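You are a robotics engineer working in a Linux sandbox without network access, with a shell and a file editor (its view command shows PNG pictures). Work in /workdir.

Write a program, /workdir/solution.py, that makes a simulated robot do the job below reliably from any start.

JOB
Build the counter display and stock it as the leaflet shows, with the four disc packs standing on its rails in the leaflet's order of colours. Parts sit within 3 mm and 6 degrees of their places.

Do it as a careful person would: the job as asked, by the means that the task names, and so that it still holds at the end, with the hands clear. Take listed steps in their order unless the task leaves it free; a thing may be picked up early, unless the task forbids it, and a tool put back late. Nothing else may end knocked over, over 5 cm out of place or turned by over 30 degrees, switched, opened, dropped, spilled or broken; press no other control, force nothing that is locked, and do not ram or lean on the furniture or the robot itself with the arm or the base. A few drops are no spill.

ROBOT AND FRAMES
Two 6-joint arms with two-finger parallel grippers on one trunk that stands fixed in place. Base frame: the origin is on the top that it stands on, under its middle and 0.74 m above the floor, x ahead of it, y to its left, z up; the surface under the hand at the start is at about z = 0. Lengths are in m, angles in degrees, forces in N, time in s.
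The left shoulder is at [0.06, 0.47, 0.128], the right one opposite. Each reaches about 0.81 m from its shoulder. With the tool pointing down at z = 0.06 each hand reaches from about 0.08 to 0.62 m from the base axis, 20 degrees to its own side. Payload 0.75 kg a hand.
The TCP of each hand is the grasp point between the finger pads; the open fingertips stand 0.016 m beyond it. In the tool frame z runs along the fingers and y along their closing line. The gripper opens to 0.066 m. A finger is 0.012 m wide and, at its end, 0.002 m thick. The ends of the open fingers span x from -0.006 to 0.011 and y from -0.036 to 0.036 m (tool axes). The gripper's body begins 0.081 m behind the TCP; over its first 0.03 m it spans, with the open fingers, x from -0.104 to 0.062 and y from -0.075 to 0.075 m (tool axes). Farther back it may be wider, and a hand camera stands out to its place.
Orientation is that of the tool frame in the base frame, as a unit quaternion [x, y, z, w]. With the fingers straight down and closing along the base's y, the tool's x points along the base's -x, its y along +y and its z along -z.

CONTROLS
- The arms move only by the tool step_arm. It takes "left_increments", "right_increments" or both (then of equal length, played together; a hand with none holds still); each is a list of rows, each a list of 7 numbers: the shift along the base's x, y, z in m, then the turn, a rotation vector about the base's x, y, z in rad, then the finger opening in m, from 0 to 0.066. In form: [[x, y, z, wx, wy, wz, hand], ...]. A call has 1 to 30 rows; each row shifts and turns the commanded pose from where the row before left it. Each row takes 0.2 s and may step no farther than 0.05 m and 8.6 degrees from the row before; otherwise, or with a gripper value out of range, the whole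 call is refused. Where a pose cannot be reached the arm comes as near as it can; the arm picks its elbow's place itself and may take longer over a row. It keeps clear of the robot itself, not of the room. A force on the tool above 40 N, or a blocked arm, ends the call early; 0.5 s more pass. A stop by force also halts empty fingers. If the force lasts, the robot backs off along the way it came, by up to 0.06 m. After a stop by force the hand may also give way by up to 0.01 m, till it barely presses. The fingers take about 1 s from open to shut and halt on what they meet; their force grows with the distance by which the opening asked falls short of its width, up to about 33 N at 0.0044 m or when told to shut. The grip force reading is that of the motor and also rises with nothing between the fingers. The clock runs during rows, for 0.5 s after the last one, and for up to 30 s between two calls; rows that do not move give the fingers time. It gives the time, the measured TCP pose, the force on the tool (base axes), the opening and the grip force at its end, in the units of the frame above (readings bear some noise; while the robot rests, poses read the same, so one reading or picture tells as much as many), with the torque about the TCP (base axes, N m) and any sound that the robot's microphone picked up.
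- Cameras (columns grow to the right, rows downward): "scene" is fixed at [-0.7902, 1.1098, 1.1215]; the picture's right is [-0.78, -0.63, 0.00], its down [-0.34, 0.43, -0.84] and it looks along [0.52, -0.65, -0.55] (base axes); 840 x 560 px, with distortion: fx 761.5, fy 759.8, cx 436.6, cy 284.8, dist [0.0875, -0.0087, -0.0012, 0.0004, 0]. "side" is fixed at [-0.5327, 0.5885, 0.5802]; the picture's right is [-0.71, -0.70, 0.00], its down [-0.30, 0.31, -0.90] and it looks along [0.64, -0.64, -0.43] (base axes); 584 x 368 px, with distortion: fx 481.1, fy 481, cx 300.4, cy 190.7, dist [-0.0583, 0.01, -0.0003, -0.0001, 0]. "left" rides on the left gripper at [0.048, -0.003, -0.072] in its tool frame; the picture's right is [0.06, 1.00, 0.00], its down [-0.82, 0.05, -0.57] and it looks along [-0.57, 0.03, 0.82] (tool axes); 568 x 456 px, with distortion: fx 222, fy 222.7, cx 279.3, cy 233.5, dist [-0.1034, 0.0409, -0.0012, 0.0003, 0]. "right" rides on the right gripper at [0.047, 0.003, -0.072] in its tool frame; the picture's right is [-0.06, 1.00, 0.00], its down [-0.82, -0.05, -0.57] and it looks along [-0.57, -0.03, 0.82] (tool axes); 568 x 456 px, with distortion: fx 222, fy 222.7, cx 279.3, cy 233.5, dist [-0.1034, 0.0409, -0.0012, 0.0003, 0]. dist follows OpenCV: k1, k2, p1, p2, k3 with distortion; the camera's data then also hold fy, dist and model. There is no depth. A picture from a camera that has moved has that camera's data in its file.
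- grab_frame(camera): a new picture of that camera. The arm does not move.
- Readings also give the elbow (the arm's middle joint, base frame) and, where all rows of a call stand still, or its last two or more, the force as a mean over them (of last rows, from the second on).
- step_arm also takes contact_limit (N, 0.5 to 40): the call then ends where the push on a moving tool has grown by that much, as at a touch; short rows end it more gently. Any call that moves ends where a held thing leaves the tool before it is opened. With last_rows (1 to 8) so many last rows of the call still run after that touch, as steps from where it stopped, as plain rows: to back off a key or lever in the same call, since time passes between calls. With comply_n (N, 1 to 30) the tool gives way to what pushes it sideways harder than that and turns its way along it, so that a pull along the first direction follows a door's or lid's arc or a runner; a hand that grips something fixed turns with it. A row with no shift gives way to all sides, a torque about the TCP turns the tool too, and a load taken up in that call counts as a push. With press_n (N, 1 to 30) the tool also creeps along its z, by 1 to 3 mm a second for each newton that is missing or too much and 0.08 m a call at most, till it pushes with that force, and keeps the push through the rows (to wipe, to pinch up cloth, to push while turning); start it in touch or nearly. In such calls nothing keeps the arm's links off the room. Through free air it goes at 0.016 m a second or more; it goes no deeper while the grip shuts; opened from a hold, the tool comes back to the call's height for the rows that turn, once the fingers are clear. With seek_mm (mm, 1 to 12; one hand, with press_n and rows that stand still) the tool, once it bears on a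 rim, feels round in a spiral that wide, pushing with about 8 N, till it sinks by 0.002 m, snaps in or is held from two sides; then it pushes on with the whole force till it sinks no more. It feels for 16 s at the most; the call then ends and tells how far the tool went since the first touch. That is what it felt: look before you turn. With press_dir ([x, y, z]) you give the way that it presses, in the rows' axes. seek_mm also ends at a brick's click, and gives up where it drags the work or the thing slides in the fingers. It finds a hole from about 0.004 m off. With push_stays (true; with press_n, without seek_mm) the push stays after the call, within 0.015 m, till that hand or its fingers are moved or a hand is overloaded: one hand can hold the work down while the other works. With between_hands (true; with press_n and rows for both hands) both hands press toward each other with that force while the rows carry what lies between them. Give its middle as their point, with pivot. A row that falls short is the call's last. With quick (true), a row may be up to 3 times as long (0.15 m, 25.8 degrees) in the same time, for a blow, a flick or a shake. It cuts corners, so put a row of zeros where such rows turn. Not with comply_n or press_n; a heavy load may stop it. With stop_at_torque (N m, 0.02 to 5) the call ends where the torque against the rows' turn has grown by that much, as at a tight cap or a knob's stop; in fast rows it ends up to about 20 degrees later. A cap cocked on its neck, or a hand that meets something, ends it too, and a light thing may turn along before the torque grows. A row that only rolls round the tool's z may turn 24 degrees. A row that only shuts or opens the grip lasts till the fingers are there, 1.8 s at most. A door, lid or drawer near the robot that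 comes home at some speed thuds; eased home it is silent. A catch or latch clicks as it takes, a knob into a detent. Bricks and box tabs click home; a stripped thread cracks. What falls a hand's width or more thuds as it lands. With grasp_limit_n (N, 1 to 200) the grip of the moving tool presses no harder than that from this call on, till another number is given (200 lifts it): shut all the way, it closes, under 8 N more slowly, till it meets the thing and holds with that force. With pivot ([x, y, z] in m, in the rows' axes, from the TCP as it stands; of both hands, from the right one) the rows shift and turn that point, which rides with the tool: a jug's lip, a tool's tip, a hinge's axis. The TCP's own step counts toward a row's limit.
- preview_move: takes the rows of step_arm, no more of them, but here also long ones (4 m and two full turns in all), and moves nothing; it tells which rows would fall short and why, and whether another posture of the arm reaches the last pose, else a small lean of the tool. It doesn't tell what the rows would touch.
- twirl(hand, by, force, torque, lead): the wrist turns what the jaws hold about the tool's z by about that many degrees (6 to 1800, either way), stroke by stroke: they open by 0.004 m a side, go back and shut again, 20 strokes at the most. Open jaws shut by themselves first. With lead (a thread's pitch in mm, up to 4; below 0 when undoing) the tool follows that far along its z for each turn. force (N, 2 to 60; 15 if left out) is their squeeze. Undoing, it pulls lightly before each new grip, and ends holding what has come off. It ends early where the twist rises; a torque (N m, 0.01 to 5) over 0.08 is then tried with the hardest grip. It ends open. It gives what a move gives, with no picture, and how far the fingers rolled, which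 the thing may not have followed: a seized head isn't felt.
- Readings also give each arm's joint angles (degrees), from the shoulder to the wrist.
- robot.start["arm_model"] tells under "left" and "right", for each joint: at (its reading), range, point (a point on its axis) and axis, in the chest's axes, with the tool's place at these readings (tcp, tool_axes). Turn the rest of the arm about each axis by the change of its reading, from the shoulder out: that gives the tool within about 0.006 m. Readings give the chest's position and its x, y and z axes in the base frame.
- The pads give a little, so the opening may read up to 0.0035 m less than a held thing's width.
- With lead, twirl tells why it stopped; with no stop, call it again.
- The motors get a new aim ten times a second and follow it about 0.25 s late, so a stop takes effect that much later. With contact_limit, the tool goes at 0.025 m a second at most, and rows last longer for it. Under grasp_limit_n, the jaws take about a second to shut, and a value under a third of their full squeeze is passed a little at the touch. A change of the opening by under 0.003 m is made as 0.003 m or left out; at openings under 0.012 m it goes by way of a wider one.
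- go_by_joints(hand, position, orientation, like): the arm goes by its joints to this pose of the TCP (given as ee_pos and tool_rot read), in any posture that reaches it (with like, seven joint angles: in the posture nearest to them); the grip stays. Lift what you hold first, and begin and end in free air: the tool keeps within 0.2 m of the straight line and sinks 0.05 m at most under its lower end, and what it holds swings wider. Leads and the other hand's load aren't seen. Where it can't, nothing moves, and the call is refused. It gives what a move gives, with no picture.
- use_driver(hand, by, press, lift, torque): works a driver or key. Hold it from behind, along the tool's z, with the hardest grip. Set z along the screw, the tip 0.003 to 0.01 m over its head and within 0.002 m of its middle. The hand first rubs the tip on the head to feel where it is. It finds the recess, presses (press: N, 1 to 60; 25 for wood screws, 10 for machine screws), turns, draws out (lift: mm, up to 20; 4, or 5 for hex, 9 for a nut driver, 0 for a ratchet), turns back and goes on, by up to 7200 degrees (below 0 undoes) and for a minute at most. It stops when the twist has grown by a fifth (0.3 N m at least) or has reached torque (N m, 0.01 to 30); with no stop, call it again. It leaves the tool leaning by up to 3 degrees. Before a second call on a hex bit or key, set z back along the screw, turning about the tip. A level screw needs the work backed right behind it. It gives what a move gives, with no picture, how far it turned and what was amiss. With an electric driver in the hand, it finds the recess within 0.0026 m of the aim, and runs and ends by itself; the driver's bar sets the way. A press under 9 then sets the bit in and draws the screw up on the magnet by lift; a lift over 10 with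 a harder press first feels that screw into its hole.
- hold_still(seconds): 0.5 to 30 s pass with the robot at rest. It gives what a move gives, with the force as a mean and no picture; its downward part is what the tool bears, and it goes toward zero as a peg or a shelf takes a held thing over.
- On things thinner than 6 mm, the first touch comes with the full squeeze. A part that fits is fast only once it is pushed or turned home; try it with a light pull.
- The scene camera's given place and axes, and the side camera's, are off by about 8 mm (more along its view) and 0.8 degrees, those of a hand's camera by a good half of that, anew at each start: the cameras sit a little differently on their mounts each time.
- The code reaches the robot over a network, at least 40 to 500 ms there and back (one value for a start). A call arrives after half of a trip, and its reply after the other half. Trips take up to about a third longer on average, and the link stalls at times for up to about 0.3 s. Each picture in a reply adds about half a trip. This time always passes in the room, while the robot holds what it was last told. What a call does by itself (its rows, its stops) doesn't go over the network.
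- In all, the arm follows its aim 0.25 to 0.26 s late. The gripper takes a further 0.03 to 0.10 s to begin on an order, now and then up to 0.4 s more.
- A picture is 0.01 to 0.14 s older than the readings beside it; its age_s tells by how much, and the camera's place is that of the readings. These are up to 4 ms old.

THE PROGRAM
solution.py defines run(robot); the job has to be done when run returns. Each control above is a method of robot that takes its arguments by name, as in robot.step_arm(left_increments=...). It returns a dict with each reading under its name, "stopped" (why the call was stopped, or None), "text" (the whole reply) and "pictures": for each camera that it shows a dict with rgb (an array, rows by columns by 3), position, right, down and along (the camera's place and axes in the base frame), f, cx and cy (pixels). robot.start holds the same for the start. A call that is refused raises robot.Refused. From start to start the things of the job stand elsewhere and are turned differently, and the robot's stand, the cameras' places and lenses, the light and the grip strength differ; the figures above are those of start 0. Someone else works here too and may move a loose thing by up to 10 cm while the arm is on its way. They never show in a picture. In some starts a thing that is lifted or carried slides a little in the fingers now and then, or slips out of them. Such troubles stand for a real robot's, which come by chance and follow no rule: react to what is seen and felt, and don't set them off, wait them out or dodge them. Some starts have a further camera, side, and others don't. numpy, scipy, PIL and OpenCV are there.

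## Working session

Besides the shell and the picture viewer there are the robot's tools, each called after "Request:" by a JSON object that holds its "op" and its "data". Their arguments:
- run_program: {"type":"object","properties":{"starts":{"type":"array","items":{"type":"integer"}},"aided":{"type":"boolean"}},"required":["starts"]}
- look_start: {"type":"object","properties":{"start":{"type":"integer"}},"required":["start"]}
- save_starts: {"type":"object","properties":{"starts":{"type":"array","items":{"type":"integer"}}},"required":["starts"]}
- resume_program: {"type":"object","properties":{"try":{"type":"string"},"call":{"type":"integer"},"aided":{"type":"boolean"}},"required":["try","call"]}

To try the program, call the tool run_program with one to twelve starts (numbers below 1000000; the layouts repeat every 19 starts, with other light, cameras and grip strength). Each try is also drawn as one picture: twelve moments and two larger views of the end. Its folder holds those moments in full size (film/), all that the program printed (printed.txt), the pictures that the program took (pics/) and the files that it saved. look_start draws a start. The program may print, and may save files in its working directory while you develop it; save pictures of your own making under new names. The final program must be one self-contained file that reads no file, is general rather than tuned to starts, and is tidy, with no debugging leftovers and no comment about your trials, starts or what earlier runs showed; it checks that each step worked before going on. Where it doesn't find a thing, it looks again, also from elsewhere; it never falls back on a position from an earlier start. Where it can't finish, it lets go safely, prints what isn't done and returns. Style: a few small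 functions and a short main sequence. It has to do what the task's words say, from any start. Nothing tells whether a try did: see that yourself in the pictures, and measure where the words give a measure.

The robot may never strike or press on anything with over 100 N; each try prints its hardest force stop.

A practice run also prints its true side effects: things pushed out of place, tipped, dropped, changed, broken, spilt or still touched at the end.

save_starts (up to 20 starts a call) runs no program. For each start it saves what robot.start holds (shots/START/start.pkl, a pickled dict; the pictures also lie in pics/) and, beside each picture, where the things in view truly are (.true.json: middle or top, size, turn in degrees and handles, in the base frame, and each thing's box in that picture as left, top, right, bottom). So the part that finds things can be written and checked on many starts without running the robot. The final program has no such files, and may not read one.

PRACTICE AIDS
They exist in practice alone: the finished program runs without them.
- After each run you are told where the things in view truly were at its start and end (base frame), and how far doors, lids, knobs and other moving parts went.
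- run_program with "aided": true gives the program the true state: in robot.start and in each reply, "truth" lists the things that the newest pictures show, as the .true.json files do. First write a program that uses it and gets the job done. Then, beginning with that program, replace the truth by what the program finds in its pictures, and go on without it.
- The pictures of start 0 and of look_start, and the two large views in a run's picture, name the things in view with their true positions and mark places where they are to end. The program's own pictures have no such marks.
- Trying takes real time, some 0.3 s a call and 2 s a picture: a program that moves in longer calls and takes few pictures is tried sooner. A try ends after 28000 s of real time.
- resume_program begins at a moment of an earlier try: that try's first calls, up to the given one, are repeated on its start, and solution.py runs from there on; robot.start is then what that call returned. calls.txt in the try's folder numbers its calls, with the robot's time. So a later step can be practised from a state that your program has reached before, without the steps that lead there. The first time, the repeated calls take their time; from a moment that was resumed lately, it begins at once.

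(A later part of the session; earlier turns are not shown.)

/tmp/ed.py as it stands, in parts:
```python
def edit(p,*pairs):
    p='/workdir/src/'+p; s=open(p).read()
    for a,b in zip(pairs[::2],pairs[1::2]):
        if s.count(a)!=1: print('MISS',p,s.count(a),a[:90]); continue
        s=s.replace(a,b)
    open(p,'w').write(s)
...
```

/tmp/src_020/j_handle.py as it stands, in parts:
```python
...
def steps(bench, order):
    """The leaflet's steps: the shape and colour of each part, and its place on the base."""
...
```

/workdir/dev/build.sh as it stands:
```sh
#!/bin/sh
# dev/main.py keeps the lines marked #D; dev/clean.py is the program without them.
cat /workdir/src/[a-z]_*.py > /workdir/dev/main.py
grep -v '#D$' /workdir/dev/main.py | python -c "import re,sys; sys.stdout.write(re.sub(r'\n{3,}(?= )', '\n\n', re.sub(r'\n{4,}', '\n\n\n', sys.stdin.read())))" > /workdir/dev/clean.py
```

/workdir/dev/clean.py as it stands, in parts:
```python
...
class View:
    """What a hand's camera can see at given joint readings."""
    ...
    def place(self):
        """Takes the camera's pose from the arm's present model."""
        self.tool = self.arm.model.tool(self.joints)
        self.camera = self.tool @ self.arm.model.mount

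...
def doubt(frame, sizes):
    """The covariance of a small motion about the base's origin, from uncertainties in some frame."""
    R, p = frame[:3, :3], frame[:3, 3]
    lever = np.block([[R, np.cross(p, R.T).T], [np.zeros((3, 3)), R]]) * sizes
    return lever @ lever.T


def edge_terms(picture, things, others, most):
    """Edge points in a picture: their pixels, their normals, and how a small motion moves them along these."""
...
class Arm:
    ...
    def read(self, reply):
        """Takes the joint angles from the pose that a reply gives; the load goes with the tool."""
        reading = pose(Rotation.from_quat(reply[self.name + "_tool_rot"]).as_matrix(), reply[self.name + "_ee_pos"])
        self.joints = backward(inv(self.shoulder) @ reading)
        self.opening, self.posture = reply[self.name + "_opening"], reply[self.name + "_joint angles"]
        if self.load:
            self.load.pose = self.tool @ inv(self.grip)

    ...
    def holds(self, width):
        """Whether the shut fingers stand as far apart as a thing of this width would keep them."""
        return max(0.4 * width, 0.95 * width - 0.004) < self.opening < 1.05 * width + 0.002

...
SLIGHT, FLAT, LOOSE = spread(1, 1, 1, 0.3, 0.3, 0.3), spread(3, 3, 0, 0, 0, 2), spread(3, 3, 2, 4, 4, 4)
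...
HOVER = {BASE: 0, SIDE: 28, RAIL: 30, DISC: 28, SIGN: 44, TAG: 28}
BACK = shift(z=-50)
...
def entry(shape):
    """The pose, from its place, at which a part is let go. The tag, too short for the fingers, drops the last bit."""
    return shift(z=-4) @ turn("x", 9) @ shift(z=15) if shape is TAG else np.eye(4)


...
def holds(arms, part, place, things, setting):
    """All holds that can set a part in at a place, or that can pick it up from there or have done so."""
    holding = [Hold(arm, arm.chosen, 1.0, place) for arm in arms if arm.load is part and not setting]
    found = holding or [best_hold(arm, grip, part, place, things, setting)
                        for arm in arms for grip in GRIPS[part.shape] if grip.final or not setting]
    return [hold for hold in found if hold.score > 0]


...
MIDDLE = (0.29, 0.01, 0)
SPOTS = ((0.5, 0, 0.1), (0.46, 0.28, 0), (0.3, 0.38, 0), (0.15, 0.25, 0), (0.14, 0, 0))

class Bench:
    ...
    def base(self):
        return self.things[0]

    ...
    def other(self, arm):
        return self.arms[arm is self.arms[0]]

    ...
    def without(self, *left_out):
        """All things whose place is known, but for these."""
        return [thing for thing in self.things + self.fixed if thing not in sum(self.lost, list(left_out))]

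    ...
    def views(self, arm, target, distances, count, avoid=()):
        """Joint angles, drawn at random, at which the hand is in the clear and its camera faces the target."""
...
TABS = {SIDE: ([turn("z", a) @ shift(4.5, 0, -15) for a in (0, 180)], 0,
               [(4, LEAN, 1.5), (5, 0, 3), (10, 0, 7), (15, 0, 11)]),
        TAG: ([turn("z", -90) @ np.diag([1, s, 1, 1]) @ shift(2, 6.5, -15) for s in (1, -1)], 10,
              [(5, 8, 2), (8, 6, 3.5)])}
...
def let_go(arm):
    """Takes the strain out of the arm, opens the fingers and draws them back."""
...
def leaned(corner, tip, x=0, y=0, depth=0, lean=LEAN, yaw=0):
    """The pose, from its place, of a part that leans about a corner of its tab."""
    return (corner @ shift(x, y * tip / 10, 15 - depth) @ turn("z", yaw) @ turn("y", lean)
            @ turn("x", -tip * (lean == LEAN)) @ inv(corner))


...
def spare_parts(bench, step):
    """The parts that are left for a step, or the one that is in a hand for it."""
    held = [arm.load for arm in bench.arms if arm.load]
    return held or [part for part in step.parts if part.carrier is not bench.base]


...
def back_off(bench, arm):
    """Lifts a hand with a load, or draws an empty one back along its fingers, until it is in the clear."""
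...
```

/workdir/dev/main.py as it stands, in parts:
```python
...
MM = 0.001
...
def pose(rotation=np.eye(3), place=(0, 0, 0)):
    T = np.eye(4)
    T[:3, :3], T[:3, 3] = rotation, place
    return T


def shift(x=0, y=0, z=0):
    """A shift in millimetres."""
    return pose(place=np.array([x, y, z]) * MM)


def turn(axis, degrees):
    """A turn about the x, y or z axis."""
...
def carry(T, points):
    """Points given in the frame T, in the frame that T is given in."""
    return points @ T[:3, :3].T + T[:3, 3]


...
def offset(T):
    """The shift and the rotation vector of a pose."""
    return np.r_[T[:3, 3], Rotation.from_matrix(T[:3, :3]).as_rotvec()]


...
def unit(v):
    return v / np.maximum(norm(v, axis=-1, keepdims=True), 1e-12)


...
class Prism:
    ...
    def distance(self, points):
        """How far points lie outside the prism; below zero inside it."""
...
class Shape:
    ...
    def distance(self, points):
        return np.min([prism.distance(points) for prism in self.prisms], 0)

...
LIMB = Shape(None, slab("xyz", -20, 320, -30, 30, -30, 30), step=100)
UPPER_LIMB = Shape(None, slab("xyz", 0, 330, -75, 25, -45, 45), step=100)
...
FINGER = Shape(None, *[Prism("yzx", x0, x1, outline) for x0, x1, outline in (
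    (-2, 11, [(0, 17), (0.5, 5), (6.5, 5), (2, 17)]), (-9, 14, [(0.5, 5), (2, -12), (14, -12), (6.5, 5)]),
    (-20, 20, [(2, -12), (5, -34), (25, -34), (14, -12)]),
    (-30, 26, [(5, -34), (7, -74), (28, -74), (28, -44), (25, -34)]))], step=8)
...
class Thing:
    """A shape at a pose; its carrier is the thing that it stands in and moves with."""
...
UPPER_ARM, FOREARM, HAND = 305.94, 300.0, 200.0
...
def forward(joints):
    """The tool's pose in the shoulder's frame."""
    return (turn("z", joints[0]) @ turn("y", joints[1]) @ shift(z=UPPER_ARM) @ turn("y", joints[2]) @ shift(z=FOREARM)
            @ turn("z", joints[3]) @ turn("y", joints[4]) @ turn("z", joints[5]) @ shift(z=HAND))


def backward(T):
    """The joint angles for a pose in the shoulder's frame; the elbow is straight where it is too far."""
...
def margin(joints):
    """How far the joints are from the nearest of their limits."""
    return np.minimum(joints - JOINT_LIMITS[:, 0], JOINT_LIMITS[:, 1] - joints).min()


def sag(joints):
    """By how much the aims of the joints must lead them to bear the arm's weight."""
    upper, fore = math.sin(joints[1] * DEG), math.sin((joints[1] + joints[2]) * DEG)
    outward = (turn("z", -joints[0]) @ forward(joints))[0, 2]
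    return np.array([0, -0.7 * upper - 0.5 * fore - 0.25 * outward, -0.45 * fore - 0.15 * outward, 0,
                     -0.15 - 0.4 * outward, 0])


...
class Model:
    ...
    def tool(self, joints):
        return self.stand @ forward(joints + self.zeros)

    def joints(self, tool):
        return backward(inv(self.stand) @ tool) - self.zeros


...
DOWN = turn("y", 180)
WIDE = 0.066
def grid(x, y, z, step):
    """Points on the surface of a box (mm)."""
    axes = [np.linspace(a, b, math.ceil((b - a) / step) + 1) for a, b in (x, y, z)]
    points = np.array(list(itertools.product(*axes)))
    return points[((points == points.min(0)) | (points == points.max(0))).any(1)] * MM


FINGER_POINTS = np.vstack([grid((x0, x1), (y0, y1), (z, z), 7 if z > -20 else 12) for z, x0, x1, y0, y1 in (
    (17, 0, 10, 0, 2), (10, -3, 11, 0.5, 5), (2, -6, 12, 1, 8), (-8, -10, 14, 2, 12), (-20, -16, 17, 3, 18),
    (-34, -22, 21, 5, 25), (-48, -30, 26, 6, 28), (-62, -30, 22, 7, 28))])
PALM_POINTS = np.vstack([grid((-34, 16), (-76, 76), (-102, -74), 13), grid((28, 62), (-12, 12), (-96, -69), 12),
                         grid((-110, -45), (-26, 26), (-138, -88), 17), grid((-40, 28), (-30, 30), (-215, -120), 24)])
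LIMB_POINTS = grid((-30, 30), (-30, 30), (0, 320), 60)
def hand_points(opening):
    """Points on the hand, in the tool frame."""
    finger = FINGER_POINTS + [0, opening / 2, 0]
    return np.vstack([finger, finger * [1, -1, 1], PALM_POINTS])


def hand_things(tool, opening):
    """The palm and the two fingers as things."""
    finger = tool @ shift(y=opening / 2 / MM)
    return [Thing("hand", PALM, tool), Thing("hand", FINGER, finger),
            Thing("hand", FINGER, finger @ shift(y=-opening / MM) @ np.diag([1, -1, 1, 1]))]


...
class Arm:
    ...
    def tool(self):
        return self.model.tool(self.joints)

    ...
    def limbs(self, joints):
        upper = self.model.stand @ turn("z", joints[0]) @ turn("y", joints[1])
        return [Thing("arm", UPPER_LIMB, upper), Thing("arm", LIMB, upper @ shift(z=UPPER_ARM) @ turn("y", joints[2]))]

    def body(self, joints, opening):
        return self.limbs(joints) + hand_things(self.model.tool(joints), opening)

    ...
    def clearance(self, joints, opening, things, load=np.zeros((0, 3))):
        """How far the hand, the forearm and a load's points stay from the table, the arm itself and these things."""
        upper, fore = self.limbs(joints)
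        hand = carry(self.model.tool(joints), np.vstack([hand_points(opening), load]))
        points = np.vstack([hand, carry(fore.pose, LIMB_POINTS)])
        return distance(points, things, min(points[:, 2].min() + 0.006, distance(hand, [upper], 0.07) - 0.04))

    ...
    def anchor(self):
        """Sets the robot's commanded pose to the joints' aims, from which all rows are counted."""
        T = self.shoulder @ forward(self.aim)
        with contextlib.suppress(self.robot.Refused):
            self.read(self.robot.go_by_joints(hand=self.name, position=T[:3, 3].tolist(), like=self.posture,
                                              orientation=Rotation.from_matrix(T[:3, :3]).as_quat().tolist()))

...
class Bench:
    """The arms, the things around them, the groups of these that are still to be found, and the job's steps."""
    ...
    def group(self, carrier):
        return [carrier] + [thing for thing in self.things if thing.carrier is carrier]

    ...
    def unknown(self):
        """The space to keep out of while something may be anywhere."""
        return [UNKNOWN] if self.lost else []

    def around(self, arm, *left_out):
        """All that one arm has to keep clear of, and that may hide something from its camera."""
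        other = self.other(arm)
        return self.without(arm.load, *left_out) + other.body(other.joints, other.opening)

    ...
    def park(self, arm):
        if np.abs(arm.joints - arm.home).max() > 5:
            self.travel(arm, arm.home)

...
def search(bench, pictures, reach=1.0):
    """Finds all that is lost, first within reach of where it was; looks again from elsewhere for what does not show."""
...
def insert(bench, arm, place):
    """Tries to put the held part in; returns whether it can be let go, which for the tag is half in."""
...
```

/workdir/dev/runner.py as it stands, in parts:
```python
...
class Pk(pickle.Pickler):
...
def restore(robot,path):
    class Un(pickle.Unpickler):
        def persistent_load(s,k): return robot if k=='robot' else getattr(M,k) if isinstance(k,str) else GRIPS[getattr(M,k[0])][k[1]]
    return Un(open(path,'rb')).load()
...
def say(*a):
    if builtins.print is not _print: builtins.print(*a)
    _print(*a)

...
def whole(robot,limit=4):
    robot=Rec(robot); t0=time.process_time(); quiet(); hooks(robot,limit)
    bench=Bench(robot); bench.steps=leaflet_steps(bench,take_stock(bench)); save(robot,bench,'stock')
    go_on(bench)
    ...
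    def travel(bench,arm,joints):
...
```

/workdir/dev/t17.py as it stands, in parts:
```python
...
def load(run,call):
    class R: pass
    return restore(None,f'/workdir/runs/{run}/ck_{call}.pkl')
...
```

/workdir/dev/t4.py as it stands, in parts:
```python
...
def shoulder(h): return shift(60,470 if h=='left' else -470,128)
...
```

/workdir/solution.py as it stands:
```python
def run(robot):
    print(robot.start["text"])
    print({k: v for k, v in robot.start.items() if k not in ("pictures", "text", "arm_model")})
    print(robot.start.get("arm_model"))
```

Request:
{"op": "resume_program", "data": {"try": "055_start190", "call": 104}}

```text
start 190: the program ran to its end; ended at 303 s after 0 calls; force stops 0; side effects: di side1 is still touched; picture: runs/056_start190/film.png
truly, at the start (base frame, m): display base middle [0.238, 0.05, 0.011], turned -8.0 degrees; display side middle [0.351, 0.307, 0.069], turned -78.0 degrees; display side middle [0.363, 0.254, 0.069], turned -78.0 degrees; price tag middle [0.369, 0.202, 0.025], turned -78.0 degrees; header sign middle [0.215, 0.281, 0.035], turned -114.0 degrees; beaded rail middle [0.216, -0.246, 0.019], turned -86.0 degrees; beaded rail middle [0.268, -0.243, 0.019], turned -86.0 degrees; disc pack middle [0.269, -0.428, 0.035], turned -85.0 degrees; disc pack middle [0.04, -0.27, 0.035], turned 2.0 degrees; disc pack middle [0.1, -0.127, 0.035], turned -86.0 degrees; disc pack middle [0.425, -0.46, 0.035], turned -72.0 degrees; pack rest middle [0.37, -0.245, 0.007], turned -90.0 degrees; rail rest middle [0.241, -0.244, 0.011], turned -86.0 degrees; parts rack middle [0.358, 0.252, 0.01], turned -78.0 degrees; leaflet middle [0.569, -0.002, 0.133], turned -90.0 degrees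; sign rest middle [0.215, 0.281, 0.008], turned -114.0 degrees
truly, at the end (base frame, m): display base middle [0.238, 0.05, 0.011], turned -8.0 degrees; display side middle [0.35, 0.309, 0.069], turned -78.0 degrees; display side middle [0.322, 0.046, 0.082], turned -8.0 degrees; price tag middle [0.369, 0.203, 0.025], turned -78.0 degrees; header sign middle [0.215, 0.281, 0.035], turned -114.0 degrees; beaded rail middle [0.216, -0.246, 0.019], turned -86.0 degrees; beaded rail middle [0.268, -0.243, 0.019], turned -86.0 degrees; disc pack middle [0.269, -0.428, 0.035], turned -85.0 degrees; disc pack middle [0.04, -0.27, 0.035], turned 2.0 degrees; disc pack middle [0.1, -0.127, 0.035], turned -86.0 degrees; disc pack middle [0.425, -0.46, 0.035], turned -72.0 degrees; parts rack middle [0.357, 0.254, 0.01], turned -78.0 degrees; leaflet middle [0.569, -0.002, 0.133], turned -90.0 degrees; sign rest middle [0.215, 0.281, 0.008], turned -114.0 degrees; pack rest middle [0.37, -0.245, 0.007], turned -90.0 degrees; rail rest middle [0.241, -0.244, 0.011], turned -86.0 degrees
]
chest axes: [[1.0, 0.0, 0.0], [0.0, 1.0, 0.0], [0.0, 0.0, 1.0]]
{'stopped': None, 'clock': 302.9, 'left_ee_pos': [0.32, 0.0333, 0.0611], 'left_tool_rot': [-0.696, 0.708, -0.001, 0.122], 'left_force': [5.1, -3.0, 1.6], 'left_moment': [0.1, -0.12, -0.14], 'left_opening': 0.0079, 'left_grip_force': 21.3, 'left_joint angles': [64.4, 37.7, 0.0, 66.5, -13.4, 80.5, 156.2], 'left_elbow': [0.16, 0.262, 0.3291], 'left hand out of reach, approached as far as the arm can': 'row 1 (row 1: the arm would meet the other arm; short by 0.008 m and 1.0 degrees)', 'right_ee_pos': [0.2007, 0.0303, 0.2222], 'right_tool_rot': [-0.073, 0.941, 0.022, 0.329], 'right_force': [-0.1, -2.8, -0.6], 'right_moment': [0.06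, 0.04, -0.05], 'right_opening': 0.066, 'right_grip_force': 0.1, 'right_joint angles': [87.9, 25.5, 0.0, 63.5, -38.0, 84.4, 80.6], 'right_elbow': [0.0669, -0.287, 0.3731], "left joints allow a turn about the tool's z of": [0.0, -10.0], 'chest position': [0.0001, 0.0001, 0.1279], 'chest axes': [[1.0, 0.0, 0.0], [0.0, 1.0, 0.0], [0.0, 0.0, 1.0]]}
{'left': {'at': [52.95, 23.12, 0.0, 54.76, 0.19, 103.53, 52.65], 'range': [[-175.0, 175.0], [-104.0, 70.0], [0.0, 0.0], [2.0, 178.0], [-175.0, 175.0], [-105.0, 126.0], [-175.0, 175.0]], 'point': [[0.06, 0.47, -0.048], [0.06, 0.47, 0.0], [0.06, 0.47, 0.0], [0.164, 0.3323, 0.2526], [0.2818, 0.1762, 0.2946], [0.3407, 0.0982, 0.3156], [0.3389, 0.1001, 0.2109]], 'axis': [[0.0, 0.0, -1.0], [0.7981, 0.6025, 0.0], [0.0, 0.0, 0.0], [0.7981, 0.6025, 0.0], [-0.5891, 0.7803, -0.2101], [0.7985, 0.602, -0.0033], [0.0174, -0.0176, 0.9997]], 'slides': [False, False, False, False, False, False, False], 'tcp': [0.3373, 0.1017, 0.1159], 'tool_axes': [[-0.9998, 0.005, 0.0167], [0.0053, 0.9998, 0.0175], [-0.0166, 0.0176, -0.9997]]}, 'right': {'at': [40.47, 6.82, 0.0, 83.8, 0.08, 90.52, 40.14], 'range': [[-175.0, 175.0], [-104.0, 70.0], [0.0, 0.0], [2.0, 178.0], [-175.0, 175.0], [-105.0, 126.0], [-175.0, 175.0]], 'point': [[0.06, -0.47, -0.048], [0.06, -0.47, 0.0], [0.06, -0.47, 0.0], [0.1321, -0.4085, 0.2908], [0.2842, -0.2787, 0.2887], [0.3603, -0.2138, 0.2876], [0.3586, -0.2151, 0.1829]], 'axis': [[0.0, 0.0, 1.0], [-0.649, 0.7608, 0.0], [0.0, 0.0, 0.0], [-0.649, 0.7608, 0.0], [0.7607, 0.649, -0.0107], [-0.649, 0.7608, 0.0013], [-0.0159, -0.0118, -0.9998]], 'slides': [False, False, False, False, False, False, False], 'tcp': [0.3572, -0.2162, 0.0879], 'tool_axes': [[-0.9999, -0.0048, 0.0152], [-0.005, 0.9999, -0.0117], [-0.0151, -0.0118, -0.9998]]}}
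```

```bash
cd /workdir && cp dev/final_055.py solution.py && cat > dev/t50.py <<'EOF'
import sys; sys.path.insert(0,'/workdir/dev')
from main import *
np.set_printoptions(suppress=True,precision=3,linewidth=200)
def J(pos,q,y):
    T=pose(Rotation.from_quat(q).as_matrix(),pos); return backward(inv(shift(60,y,128))@T),T
def frames(q,y):
    S=shift(60,y,128); up=S@turn('z',q[0])@turn('y',q[1]); fo=up@shift(z=UPPER_ARM)@turn('y',q[2]); T=S@forward(q)
    return up,fo,T
ql,Tl=J([0.32, 0.0333, 0.0611],[-0.696, 0.708, -0.001, 0.122],470)
qr,Tr=J([0.2007, 0.0303, 0.2222],[-0.073, 0.941, 0.022, 0.329],-470)
print(ql,qr)
ul,fl,_=frames(ql,470); ur,fr,_=frames(qr,-470)
L=dict(upper=[Thing('a',UPPER_LIMB,ul)],fore=[Thing('a',LIMB,fl)],palm=hand_things(Tl,0.008)[:1],fing=hand_things(Tl,0.008)[1:])
Rp=dict(fore=carry(fr,LIMB_POINTS),palm=carry(Tr,PALM_POINTS),fing=carry(Tr,hand_points(0.066)[:2*len(FINGER_POINTS)]))
for a in L:
    for b in Rp:
        d=min(t.shape.distance(carry(inv(t.pose),Rp[b])).min() for t in L[a]); print(a,b,round(d*1000))
print(Tl,Tr,fl@shift(z=300),fr@shift(z=300),sep='\n')
EOF
python dev/t50.py; grep -l "would meet" -r runs/*/printed.txt runs/*/debug.txt 2>/dev/null | head; cat dev/rec.py | head -50
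```

```text
[ -64.417   48.946   55.292   13.464   80.542 -156.216] [ 87.928  36.684  52.296 -37.993  84.391  80.638]
upper fore 183
upper palm 112
upper fing 135
fore fore 121
fore palm 29
fore fing 19
palm fore 165
palm palm 75
palm fing 45
fing fore 274
fing palm 190
fing fing 103
[[-0.002 -0.985  0.174  0.32 ]
 [-0.985  0.032  0.168  0.033]
 [-0.171 -0.171 -0.97   0.061]
 [ 0.     0.     0.     1.   ]]
[[-0.773 -0.152  0.616  0.201]
 [-0.123  0.988  0.089  0.03 ]
 [-0.623 -0.007 -0.782  0.222]
 [ 0.     0.     0.     1.   ]]
[[-0.106  0.902  0.419  0.285]
 [ 0.222  0.432 -0.874 -0.   ]
 [-0.969  0.    -0.246  0.255]
 [ 0.     0.     0.     1.   ]]
[[ 0.001 -0.999  0.036  0.077]
 [ 0.018  0.036  0.999  0.012]
 [-1.     0.     0.018  0.379]
 [ 0.     0.     0.     1.   ]]
runs/007_start3/printed.txt
runs/011_start33/printed.txt
runs/056_start190/printed.txt
runs/033_start76/debug.txt
import json,pickle,os,time
class Rec:
    """Logs calls and pictures."""
    def __init__(s,robot):
        s.r=robot; s.start=robot.start; s.Refused=robot.Refused; s.n=0; s.log=open('log.jsonl','w'); s.last=robot.start; s.note={}
        os.makedirs('my',exist_ok=True); pickle.dump(robot.start,open('start.pkl','wb'))
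    def __getattr__(s,name):
        def f(**k):
            r=getattr(s.r,name)(**k); s.n+=1
            if 'left_ee_pos' in r: s.last=r
            d={a:b for a,b in r.items() if a not in('pictures','arm_model')}; d.update(n=s.n,call=name,args=k,**s.note)
            s.log.write(json.dumps(d,default=lambda o:o.tolist())+'\n'); s.log.flush()
            if name=='step_arm':
                ex=[l for l in r['text'].split('\n') if l.split(':')[0] not in s.start and 'joints allow' not in l and 'mean force' not in l]
                if r['stopped'] or ex: print('  !',s.n,r['stopped'],ex)
            return r
        return f
```

```bash
cd /workdir && grep -h "would meet" runs/007_start3/printed.txt runs/011_start33/printed.txt runs/033_start76/debug.txt | cut -c1-900 | head; grep -n "preview" dev/*.py | head -5; ls runs/007_start3
```

```text
  ! 10 None ["right hand out of reach, approached as far as the arm can: row 12 (row 12: the arm would meet the robot's body; short by 0.014 m and 6.0 degrees)"]
  ! 80 None ["right hand out of reach, approached as far as the arm can: row 10 (row 10: the arm would meet the robot's body; short by 0.003 m and 4.0 degrees)"]
  ! 101 None ['left hand out of reach, approached as far as the arm can: row 1 (row 1: the arm would meet the other arm; short by 0.004 m and 1.0 degrees)']
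  ! 121 None ['left hand out of reach, approached as far as the arm can: row 2 (row 2: the arm would meet the other arm; short by 0.003 m and 0.0 degrees)']
  ! 137 None ['left hand out of reach, approached as far as the arm can: row 2 (row 2: the arm would meet the other arm; short by 0.009 m and 1.0 degrees)']
  ! 156 None ['left hand out of reach, approached as far as the arm can: row 5 (row 5: the arm would meet the other arm; short by 0.003 m and 0.0 degrees)']
  ! 176 None ['left hand out of reach, approached as far as the arm can: row 2 (row 2: the arm would meet the other arm; short by 0.004 m and 0.0 degrees)']
  ! 191 None ['left hand out of reach, approached as far as the arm can: row 3 (row 3: the arm would meet the other arm; short by 0.003 m and 1.0 degrees)']
calls.txt
film
film.png
log.jsonl
my
pics
printed.txt
solution.py
```

```bash
cd /workdir && cat > solution.py <<'EOF'
import sys; sys.path.insert(0,'/workdir/dev')
from runner import *
import json
def run(robot):
    b=Bench(robot); L,R=b.arms; rng=np.random.default_rng(int(abs(robot.start['left_ee_pos'][0])*1e5)); out=[]
    for a in b.arms:
        b.park(a); a.anchor()
    def rand(arm,lo,hi):
        while True:
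            yaw,pitch,roll=rng.uniform((-180,-35,-25),(180,45,25))
            T=shift(*rng.uniform(lo,hi))@turn('z',yaw)@turn('y',-pitch)@turn('x',roll)@DOWN
            q=arm.model.joints(T)
            if margin(q)>12: return q,T
    def gap(A,qa,B,qb,oa,ob):
        def pts(X,q,o): return np.vstack([carry(X.model.tool(q),hand_points(o)),carry(X.limbs(q)[1].pose,LIMB_POINTS)])
        return min(distance(pts(A,qa,oa),B.body(qb,ob),0.2),distance(pts(B,qb,ob),A.body(qa,oa),0.2))
    def row(A,B,o): return [*(B[:3,3]-A[:3,3]),*offset(B@inv(A))[3:],o]
    shown=0
    for k in range(16):
        still,mover=(R,L) if k%2 else (L,R)
        b.park(mover); mover.anchor()
        for _ in range(200):
            q,T=rand(still,(180,-80,230),(380,80,330))
            if still.clearance(q,WIDE,b.around(still)+b.unknown())>0.025: break
        try: b.travel(still,q)
        except Trouble as e: print(e); continue
        T0=mover.shoulder@forward(mover.aim); n=0
        for _ in range(4000):
            if n>=30: break
            c=still.tool[:3,3]/MM
            q1,T1=rand(mover,c-(170,170,220),c+(170,170,80))
            if not -0.005<gap(mover,q1,still,still.joints,0.01,WIDE)<0.008: continue
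            d=unit(rng.normal(size=3)+unit(mover.shoulder[:3,3]-T1[:3,3]))
            Ts=[pose(place=d*s)@T1 for s in np.linspace(0.1,0,26)]
            qs=[mover.model.joints(T) for T in Ts]
            if min(margin(x) for x in qs)<8 or gap(mover,qs[0],still,still.joints,0.01,WIDE)<0.06: continue
            Tm=mover.shoulder@forward(np.r_[mover.aim[:1],qs[0][1:]])
            rows=[row(T0,Tm,0.066),row(Tm,Ts[0],0.066)]+[row(a,c,0.066) for a,c in zip(Ts,Ts[1:])]
            try: r=robot.preview_move(**{mover.name+'_increments':np.array(rows).tolist()})
            except robot.Refused as e: print('refused',str(e)[:100]); n+=1; continue
            n+=1
            if shown<4: print(r['text'][:900]); shown+=1
            out.append(dict(mover=mover.name,qs=np.array(qs).tolist(),still=still.joints.tolist(),text=r['text']))
        json.dump(out,open('prev.json','w'))
    print(len(out))
EOF
echo ok
```

```text
ok
```

Request:
{"op": "run_program", "data": {"starts": [190]}}

```text
start 190: the program ran to its end; ended at 284 s after 535 calls; force stops 0; side effects: none; picture: runs/057_start190/film.png
truly, at the start (base frame, m): display base middle [0.238, 0.05, 0.011], turned -8.0 degrees; display side middle [0.351, 0.307, 0.069], turned -78.0 degrees; display side middle [0.363, 0.254, 0.069], turned -78.0 degrees; price tag middle [0.369, 0.202, 0.025], turned -78.0 degrees; header sign middle [0.215, 0.281, 0.035], turned -114.0 degrees; beaded rail middle [0.216, -0.246, 0.019], turned -86.0 degrees; beaded rail middle [0.268, -0.243, 0.019], turned -86.0 degrees; disc pack middle [0.269, -0.428, 0.035], turned -85.0 degrees; disc pack middle [0.04, -0.27, 0.035], turned 2.0 degrees; disc pack middle [0.1, -0.127, 0.035], turned -86.0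 degrees; disc pack middle [0.425, -0.46, 0.035], turned -72.0 degrees; pack rest middle [0.37, -0.245, 0.007], turned -90.0 degrees; rail rest middle [0.241, -0.244, 0.011], turned -86.0 degrees; parts rack middle [0.358, 0.252, 0.01], turned -78.0 degrees; leaflet middle [0.569, -0.002, 0.133], turned -90.0 degrees; sign rest middle [0.215, 0.281, 0.008], turned -114.0 degrees
truly, at the end (base frame, m): display base middle [0.238, 0.05, 0.011], turned -8.0 degrees; display side middle [0.351, 0.307, 0.069], turned -78.0 degrees; display side middle [0.363, 0.254, 0.069], turned -78.0 degrees; price tag middle [0.369, 0.202, 0.025], turned -78.0 degrees; header sign middle [0.215, 0.281, 0.035], turned -114.0 degrees; beaded rail middle [0.216, -0.246, 0.019], turned -86.0 degrees; beaded rail middle [0.268, -0.243, 0.019], turned -86.0 degrees; disc pack middle [0.269, -0.428, 0.035], turned -85.0 degrees; disc pack middle [0.04, -0.27, 0.035], turned 2.0 degrees; disc pack middle [0.1, -0.127, 0.035], turned -86.0 degrees; disc pack middle [0.425, -0.46, 0.035], turned -72.0 degrees; sign rest middle [0.215, 0.281, 0.008], turned -114.0 degrees; leaflet middle [0.569, -0.002, 0.133], turned -90.0 degrees; parts rack middle [0.358, 0.252, 0.01], turned -78.0 degrees; pack rest middle [0.37, -0.245, 0.007], turned -90.0 degrees; rail rest middle [0.241, -0.244, 0.011], turned -86.0 degrees
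every row is in reach
every row is in reach
every row is in reach
every row is in reach
480
```

```bash
cd /workdir && cp dev/final_055.py solution.py && python - <<'EOF'
import json,collections
d=json.load(open('runs/057_start190/prev.json'))
print(collections.Counter(x['text'][:22] for x in d).most_common(8))
for x in [x for x in d if 'every' not in x['text']][:8]: print(x['text'][:500]); print()
EOF
```

```text
[('every row is in reach', 452), ('left hand would fall s', 18), ('right hand would fall ', 10)]
left hand would fall short: row 27 (row 27: the arm would meet the other arm; short by 0.005 m and 0.0 degrees; another posture of the arm reaches the last pose)

left hand would fall short: row 2, 3, 4, 5 (row 2: the arm would meet the robot's body; short by 0.012 m and 2.0 degrees; another posture of the arm reaches the last pose)

left hand would fall short: row 2, 3, 4, 5, 6, 7, 8, 9, 10 (row 2: the arm would meet the robot's body; short by 0.011 m and 2.0 degrees; another posture of the arm reaches the last pose)

left hand would fall short: row 2, 3 (row 2: the arm would meet the robot's body; short by 0.006 m and 1.0 degrees; another posture of the arm reaches the last pose)

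right hand would fall short: row 26, 27 (row 26: the arm would meet the other arm; short by 0.004 m and 0.0 degrees; no clear posture reaches the last pose from here; it does with the tool turned by [8.0, 12.0, 1.0] degrees about the base axes)

right hand would fall short: row 2, 3, 4 (row 2: the arm would meet the robot's body; short by 0.012 m and 2.0 degrees; another posture of the arm reaches the last pose)

right hand would fall short: row 2, 3, 4, 5, 6, 7, 8, 9, 10, 11, 12, 13, 14, 15, 16, 17, 18, 19, 20, 21, 22, 23, 24, 25, 26, 27 (row 2: the arm would meet the robot's body; short by 0.062 m and 7.0 degrees; another posture of the arm reaches the last pose)

right hand would fall short: row 6, 7, 8, 9, 10, 11, 12, 13, 14, 15, 16, 17, 18, 19, 20, 21, 22, 23, 24, 25, 26, 27 (row 6: the arm would meet the robot's body; short by 0.004 m and 0.0 degrees; another posture of the arm reaches the last pose)
```

```bash
cd /workdir && cat > dev/t51.py <<'EOF'
import sys,json,re; sys.path.insert(0,'/workdir/dev')
from main import *
d=json.load(open('runs/057_start190/prev.json'))
def parts(q,y,o):
    S=shift(60,y,128); up=S@turn('z',q[0])@turn('y',q[1]); fo=up@shift(z=UPPER_ARM)@turn('y',q[2]); T=S@forward(q)
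    th=dict(upper=[Thing('a',UPPER_LIMB,up)],fore=[Thing('a',LIMB,fo)],palm=hand_things(T,o)[:1],fing=hand_things(T,o)[1:])
    pt=dict(fore=carry(fo,grid((-30,30),(-30,30),(0,320),15)),palm=carry(T,PALM_POINTS),fing=carry(T,hand_points(o)[:2*len(FINGER_POINTS)]))
    return th,pt
def gap(qa,ya,qb):
    A,B=parts(qa,ya,.066),parts(qb,-ya,.066); r=[]
    for (th,_),(_,pt) in ((A,B),(B,A)):
        for a in th:
            for b in pt: r.append((round(1000*min(t.shape.distance(carry(inv(t.pose),pt[b])).min() for t in th[a])),a,b))
    return sorted(r)[:2]
import collections; C=collections.defaultdict(list)
for x in d:
    y=470 if x['mover']=='left' else -470; s=np.array(x['still']); s=s+sag(s)
    m=re.search(r'\(row (\d+): the arm would meet the other arm',x['text'])
    if m: print(m.group(1),gap(np.array(x['qs'][max(int(m.group(1))-2,0)]),y,s))
    elif 'every' in x['text']:
        g=gap(np.array(x['qs'][-1]),y,s)[0]; C[tuple(sorted(g[1:]))].append(g[0])
for k,v in C.items(): print(k,len(v),np.percentile(v,[0,10,50]))
EOF
python dev/t51.py; grep -n "def withdraw" -A22 src/k_job.py; grep -n "def views" -A14 src/i_bench.py; cat /tmp/ed.py
```

```text
27 [(9, 'fing', 'fore'), (12, 'fore', 'fing')]
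26 [(4, 'palm', 'fing'), (5, 'fing', 'palm')]
26 [(6, 'fing', 'palm'), (9, 'palm', 'fing')]
27 [(0, 'fore', 'fing'), (2, 'fing', 'fore')]
26 [(-1, 'fing', 'palm'), (-1, 'palm', 'fing')]
27 [(7, 'fing', 'fore'), (8, 'fore', 'fing')]
27 [(-1, 'fing', 'fore'), (2, 'fore', 'fing')]
26 [(0, 'palm', 'fing'), (1, 'fing', 'palm')]
('palm', 'palm') 96 [-6. -1.  5.]
('fing', 'palm') 238 [-14.  -2.   4.]
('fing', 'fore') 77 [-7. -1.  6.]
('fore', 'palm') 16 [-5.  -4.   3.5]
('fing', 'fing') 25 [-11. -10.  -2.]
181:def withdraw(bench):
182-    """Gets the hands clear after a trouble; returns what they no longer hold."""
183-    held = {arm.load for arm in bench.arms if arm.load}
184-    for arm in bench.arms:
185-        with contextlib.suppress(Trouble):
186-            arm.grasp(arm.asked)
187-        if arm.load:
188-            check_load(bench, arm)
189-    if bench.arms[0].load and bench.arms[0].load is bench.arms[1].load:
190-        let_go(bench.arms[0])
191-    for arm in bench.arms:
192-        back_off(bench, arm)
193-    bench.rest()
194-    for arm in bench.arms:
195-        arm.anchor()
196-    return list(held - {arm.load for arm in bench.arms})
197-
198-
199-def recover(bench, trouble):
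200-    """Withdraws the hands and finds again whatever is not where it was."""
201-    for thing in {*withdraw(bench), *trouble.things} - {arm.load for arm in bench.arms}:
202-        thing.carrier = None
203-        bench.lost.append(bench.group(thing))
78:    def views(self, arm, target, distances, count, avoid=()):
79-        """Joint angles, drawn at random, at which the hand is in the clear and its camera faces the target."""
80-        found, things = [], self.around(arm) + self.unknown() + list(avoid)
81-        for _ in range(40 * count):
82-            yaw, pitch, roll, far = RANDOM.uniform((-180, -30, -20, distances[0]), (180, 45, 20, distances[1]))
83-            tool = turn("z", yaw) @ turn("y", -pitch) @ turn("x", roll) @ DOWN
84-            tool[:3, 3] = target - tool[:3, :3] @ (arm.mount[:3, 3] + far * np.array([-0.35, 0, 0.94]))
85-            joints = arm.model.joints(tool)
86-            if len(found) < count and margin(joints) > 10 and arm.clearance(joints, WIDE, things) > 0.025:
87-                found.append(joints)
88-        return found
89-
90-    def tour(self, arm, targets, distances, each):
91-        """Pictures of each target from postures that differ as much as may be."""
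92-        self.park(self.other(arm))
def edit(p,*pairs):
    p='/workdir/src/'+p; s=open(p).read()
    for a,b in zip(pairs[::2],pairs[1::2]):
        if s.count(a)!=1: print('MISS',p,s.count(a),a[:90]); continue
        s=s.replace(a,b)
    open(p,'w').write(s)
def between(p,a,b):
    s=open('/workdir/src/'+p).read(); return s[s.index(a):s.index(b,s.index(a)) if b else None]
```

```bash
cd /workdir && cat > dev/t52.py <<'EOF'
import sys,json,glob; sys.path.insert(0,'/workdir/dev')
import os; os.environ['OMP_NUM_THREADS']='1'
from main import *
LP=grid((-30,30),(-30,30),(0,320),20)
def parts(T,y,o):
    S=shift(60,y,128); q=backward(inv(S)@T); up=S@turn('z',q[0])@turn('y',q[1]); fo=up@shift(z=UPPER_ARM)@turn('y',q[2])
    return [Thing('a',UPPER_LIMB,up),Thing('a',LIMB,fo)]+hand_things(T,o),np.vstack([carry(fo,LP),carry(T,hand_points(o))])
def gap(T,o):
    A,B=parts(T['left'],470,o['left']),parts(T['right'],-470,o['right'])
    return min(distance(A[1],B[0],0.06),distance(B[1],A[0],0.06))
def one(f):
    T={}; out=[]; cur=None
    for l in open(f):
        d=json.loads(l)
        if d['call']=='go_by_joints': a=d['args']; T[a['hand']]=pose(Rotation.from_quat(a['orientation']).as_matrix(),a['position'])
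        if d['call']!='step_arm': continue
        k,rows=next(iter(d['args'].items())); h=k.split('_')[0]
        if h not in T: continue
        for r in rows: T[h]=pose(Rotation.from_rotvec(r[3:6]).as_matrix()@T[h][:3,:3],T[h][:3,3]+r[:3])
        if len(T)<2: continue
        o={n:d[n+'_opening'] for n in T}
        if o[h]<0.03 and max(o.values())>0.06 and T[h][2,3]<0.2:
            g=gap(T,o); M={n:pose(Rotation.from_quat(d[n+'_tool_rot']).as_matrix(),d[n+'_ee_pos']) for n in T}
            if cur is None or g<cur[0]: cur=(g,gap(M,o),round(o[h]*1000),d['n'],f.split('/')[1])
        elif cur: out.append(cur); cur=None
    return out
from multiprocessing import Pool
res=sum(Pool(4).map(one,sum([glob.glob(f'runs/{r}_*/log.jsonl') for r in sys.argv[1:]],[])),[])
res.sort(); print(len(res))
for r in res[:14]: print(round(r[0]*1000),round(r[1]*1000),r[2:])
for lo,hi in ((0,5),(6,12),(13,30)):
    v=[r[0]*1000 for r in res if lo<=r[2]<=hi and r[0]<0.0599]; print(lo,hi,len(v),np.percentile(v,[0,2,10,50]).round())
EOF
python dev/t52.py 043 044 054 032 031
```

```text
1181
-1 15 (3, 465, '054_start181')
0 8 (19, 258, '032_start70')
0 3 (19, 340, '032_start64')
1 8 (19, 260, '032_start67')
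2 12 (16, 277, '031_start63')
3 5 (3, 404, '031_start60')
4 16 (3, 874, '032_start64')
4 10 (16, 201, '032_start65')
4 10 (19, 257, '032_start69')
5 17 (8, 136, '054_start224')
5 11 (18, 277, '031_start61')
5 8 (19, 379, '031_start63')
5 22 (8, 140, '044_start123')
5 12 (8, 143, '032_start66')
0 5 104 [-1.  4. 11. 26.]
6 12 87 [ 5.  5. 12. 25.]
13 30 278 [-0.  5. 12. 22.]
```

```bash
cd /workdir && cp -r src /tmp/src_057 && python - <<'EOF'
import sys; sys.path.insert(0,'/tmp')
from ed import *
edit('i_bench.py',
'''        """Joint angles, drawn at random, at which the hand is in the clear and its camera faces the target."""
''','''        """Random joint angles at which the camera faces the target, the hand in the clear and wide of `avoid`."""
''',
'''            if len(found) < count and margin(joints) > 10 and arm.clearance(joints, WIDE, things) > 0.025:
''','''            if len(found) < count and margin(joints) > 10 and arm.clearance(joints, WIDE, things) > 0.025 \\
                    and distance(carry(tool, hand_points(WIDE)), avoid, BERTH) >= BERTH:
''',
'''SPOTS = (''','''@@SPOTS = (''')
s=open('/workdir/src/i_bench.py').read()
i=s.index('@@SPOTS'); j=s.index('\n',i)
s=s[:i]+s[i+2:j+1]+"# How far a watching hand keeps from the other arm's way. The robot stops by the aims, which lead the true poses.\nBERTH = 0.045\n"+s[j+1:]
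open('/workdir/src/i_bench.py','w').write(s)
edit('k_job.py',
'''    """Gets the hands clear after a trouble; returns what they no longer hold."""''',
'''    """Gets the hands clear after a trouble, the empty ones first; returns what they no longer hold."""''',
'''        let_go(bench.arms[0])
    for arm in bench.arms:
''','''        let_go(bench.arms[0])
    for arm in bench.free:
        with contextlib.suppress(Trouble):
            back_off(bench, arm)
            bench.park(arm)
    for arm in bench.arms:
''')
EOF
sh dev/build.sh; diff dev/final_055.py dev/clean.py; ls runs/054_start177 | head -30
cat > dev/t53.py <<'EOF'
import os; os.environ['OMP_NUM_THREADS']='1'; os.environ['OPENBLAS_NUM_THREADS']='1'
import sys,glob,re; sys.path.insert(0,'/workdir/dev')
from runner import *
def one(f):
    bench=restore(None,f)
    if isinstance(bench,tuple) or all(s.part for s in bench.steps): return None
    step=next(s for s in bench.steps if not s.part); part=spare_parts(bench,step)[0]; goal=bench.base.pose@step.place
    sets=holds(bench.arms,part,goal,bench.without(part),True)
    if not sets: return None
    h=max(sets,key=lambda h:h.score); arm=h.arm; w=bench.other(arm); part.carrier=None
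    arm.load,arm.grip,arm.chosen,arm.opening=part,h.grip.tool,h.grip,h.grip.width
    part.pose=shift(z=HOVER[part.shape]+15)@h.place@entry(part.shape); arm.joints=arm.model.joints(part.pose@arm.grip)
    tool=h.place@entry(part.shape)@arm.grip; corners,tip,_=TABS.get(part.shape,([],0,[]))
    ahead=[tool,tool@BACK]+[h.place@leaned(c,tip)@arm.grip for c in corners]
    swept=[t for T in ahead for t in arm.body(arm.model.joints(T),arm.chosen.snug)]
    others,prior=bench.around(w,part),inv(doubt(part.pose,LOOSE)); out=[]
    def worth(j):
        pixels,_,rates=edge_terms(View(w,j,WIDE),[part],others,2000); rates=rates[np.unique(pixels//4,axis=0,return_index=True)[1]]
        return np.linalg.slogdet(rates.T@rates/4+prior)[1]
    for B in (0.025,0.045):
        M.BERTH=B; v=bench.views(w,part.middle,(0.15,0.28),120,swept); n=len(v); v+=bench.views(w,part.middle,(0.28,0.34),120-n,swept)
        out+=[n,len(v),max([worth(j) for j in v],default=0)-np.linalg.slogdet(prior)[1]]
    return part.name,out,f
from multiprocessing import Pool
fs=sorted(glob.glob('runs/054_*/ck_*.pkl')+glob.glob('runs/044_*/ck_*.pkl'))
res=[r for r in Pool(4).map(one,fs) if r]
for name in ('side','rail','pack','sign','tag'):
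    a=np.array([r[1] for r in res if r[0]==name]); print(name,len(a),'\n',np.percentile(a,[0,10,50],0).round(1),np.percentile(a[:,5]-a[:,2],[0,10,50]).round(1))
EOF
time python dev/t53.py
```

```text
1134a1135,1136
> # How far a watching hand keeps from the other arm's way. The robot stops by the aims, which lead the true poses.
> BERTH = 0.045
1204c1206
<         """Joint angles, drawn at random, at which the hand is in the clear and its camera faces the target."""
---
>         """Random joint angles at which the camera faces the target, the hand in the clear and wide of `avoid`."""
1211c1213,1214
<             if len(found) < count and margin(joints) > 10 and arm.clearance(joints, WIDE, things) > 0.025:
---
>             if len(found) < count and margin(joints) > 10 and arm.clearance(joints, WIDE, things) > 0.025 \
>                     and distance(carry(tool, hand_points(WIDE)), avoid, BERTH) >= BERTH:
1783c1786
<     """Gets the hands clear after a trouble; returns what they no longer hold."""
---
>     """Gets the hands clear after a trouble, the empty ones first; returns what they no longer hold."""
1791a1795,1798
>     for arm in bench.free:
>         with contextlib.suppress(Trouble):
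>             back_off(bench, arm)
>             bench.park(arm)
calls.txt
ck_155.pkl
ck_194.pkl
ck_234.pkl
ck_276.pkl
ck_316.pkl
ck_354.pkl
ck_391.pkl
ck_429.pkl
ck_473.pkl
ck_506.pkl
ck_78.pkl
debug.txt
film
film.png
log.jsonl
my
pics
printed.txt
solution.py
start.pkl
Still running in the background as job /tmp/bash_jobs.1000/c7bd3c633602 (pid 14745).
```

```bash
nproc; cat /tmp/bash_jobs.1000/c7bd3c633602/stdout | tail -25; cat /tmp/bash_jobs.1000/c7bd3c633602/stderr | tail; ps aux | grep t53 | head
```

```text
2
>     for arm in bench.free:
>         with contextlib.suppress(Trouble):
>             back_off(bench, arm)
>             bench.park(arm)
calls.txt
ck_155.pkl
ck_194.pkl
ck_234.pkl
ck_276.pkl
ck_316.pkl
ck_354.pkl
ck_391.pkl
ck_429.pkl
ck_473.pkl
ck_506.pkl
ck_78.pkl
debug.txt
film
film.png
log.jsonl
my
pics
printed.txt
solution.py
start.pkl
agent    15030  0.0  0.0   4320  2684 ?        S    16:25   0:00 grep t53
```

```bash
cd /workdir && kill -- -$(cat /tmp/bash_jobs.1000/c7bd3c633602/pid); sed -i "s#^fs=.*#fs=sorted(sum([glob.glob(f'runs/054_start{n}/ck_*.pkl') for n in (177,181,186,224)],[]))#; s/Pool(4)/Pool(2)/" dev/t53.py; timeout 560 python dev/t53.py
```

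```text
side 8 
 [[ 76.  120.   23.   23.  120.   21.1]
 [ 78.8 120.   23.1  23.7 120.   21.1]
 [ 86.  120.   23.7  33.  120.   21.6]] [-2.8 -2.7 -2.1]
rail 8 
 [[ 75.  120.   20.7  17.  120.   19. ]
 [ 85.5 120.   21.1  21.9 120.   19.5]
 [120.  120.   21.7  78.5 120.   20.4]] [-2.2 -2.  -1.7]
pack 16 
 [[108.  120.   14.   41.  120.   12.6]
 [120.  120.   14.5  45.  120.   13.2]
 [120.  120.   16.5  79.  120.   14.7]] [-2.8 -2.5 -1.2]
sign 4 
 [[109.  120.   26.8  47.  120.   24.6]
 [112.3 120.   28.2  68.9 120.   26.1]
 [120.  120.   31.7 120.  120.   30.3]] [-2.6 -2.5 -1.9]
tag 4 
 [[ 19.  120.   11.1   3.  120.    9.7]
 [ 21.1 120.   11.2   5.4 120.   10. ]
 [ 67.  120.   12.2  29.  120.   10.8]] [-2.  -1.9 -1.6]
```

```bash
cd /workdir && sed -i 's/^BERTH = 0.045/BERTH = 0.04/' src/i_bench.py && sh dev/build.sh && cat >> dev/runner.py <<'EOF'

def crowd(steps):
    """Practice only: the watcher stands too near the holder's way at the first attempt of these steps."""
    todo=set(steps); watch0=Bench.watch
    def watch(bench,arm,things,choice,avoid=()):
        i=[bool(s.part) for s in bench.steps].index(False) if bench.steps and not all(s.part for s in bench.steps) else -1
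        if avoid and i in todo:
            todo.discard(i); other=bench.other(arm)
            vs=bench.views(arm,things[0].middle,(0.15,0.24),150); arms=[t for t in avoid if t.shape is not FINGER]
            gaps=[distance(carry(arm.model.tool(q),hand_points(WIDE))[:2*len(FINGER_POINTS)],arms[5:] if len(arms)>6 else arms,0.05) for q in vs]
            for k in np.argsort(np.abs(np.array(gaps)-0.008))[:3]:
                try: bench.travel(arm,vs[k]); say('crowded',i,round(gaps[k]*1000)); return
                except Trouble as e: say('crowd failed',e)
        return watch0(bench,arm,things,choice,avoid)
    Bench.watch=watch
EOF
cat > solution.py <<'EOF'
import sys; sys.path.insert(0,'/workdir/dev')
from runner import *
def run(robot):
    crowd([0,1,9])
    whole(robot,limit=8)
EOF
```

```text
(no output)
```

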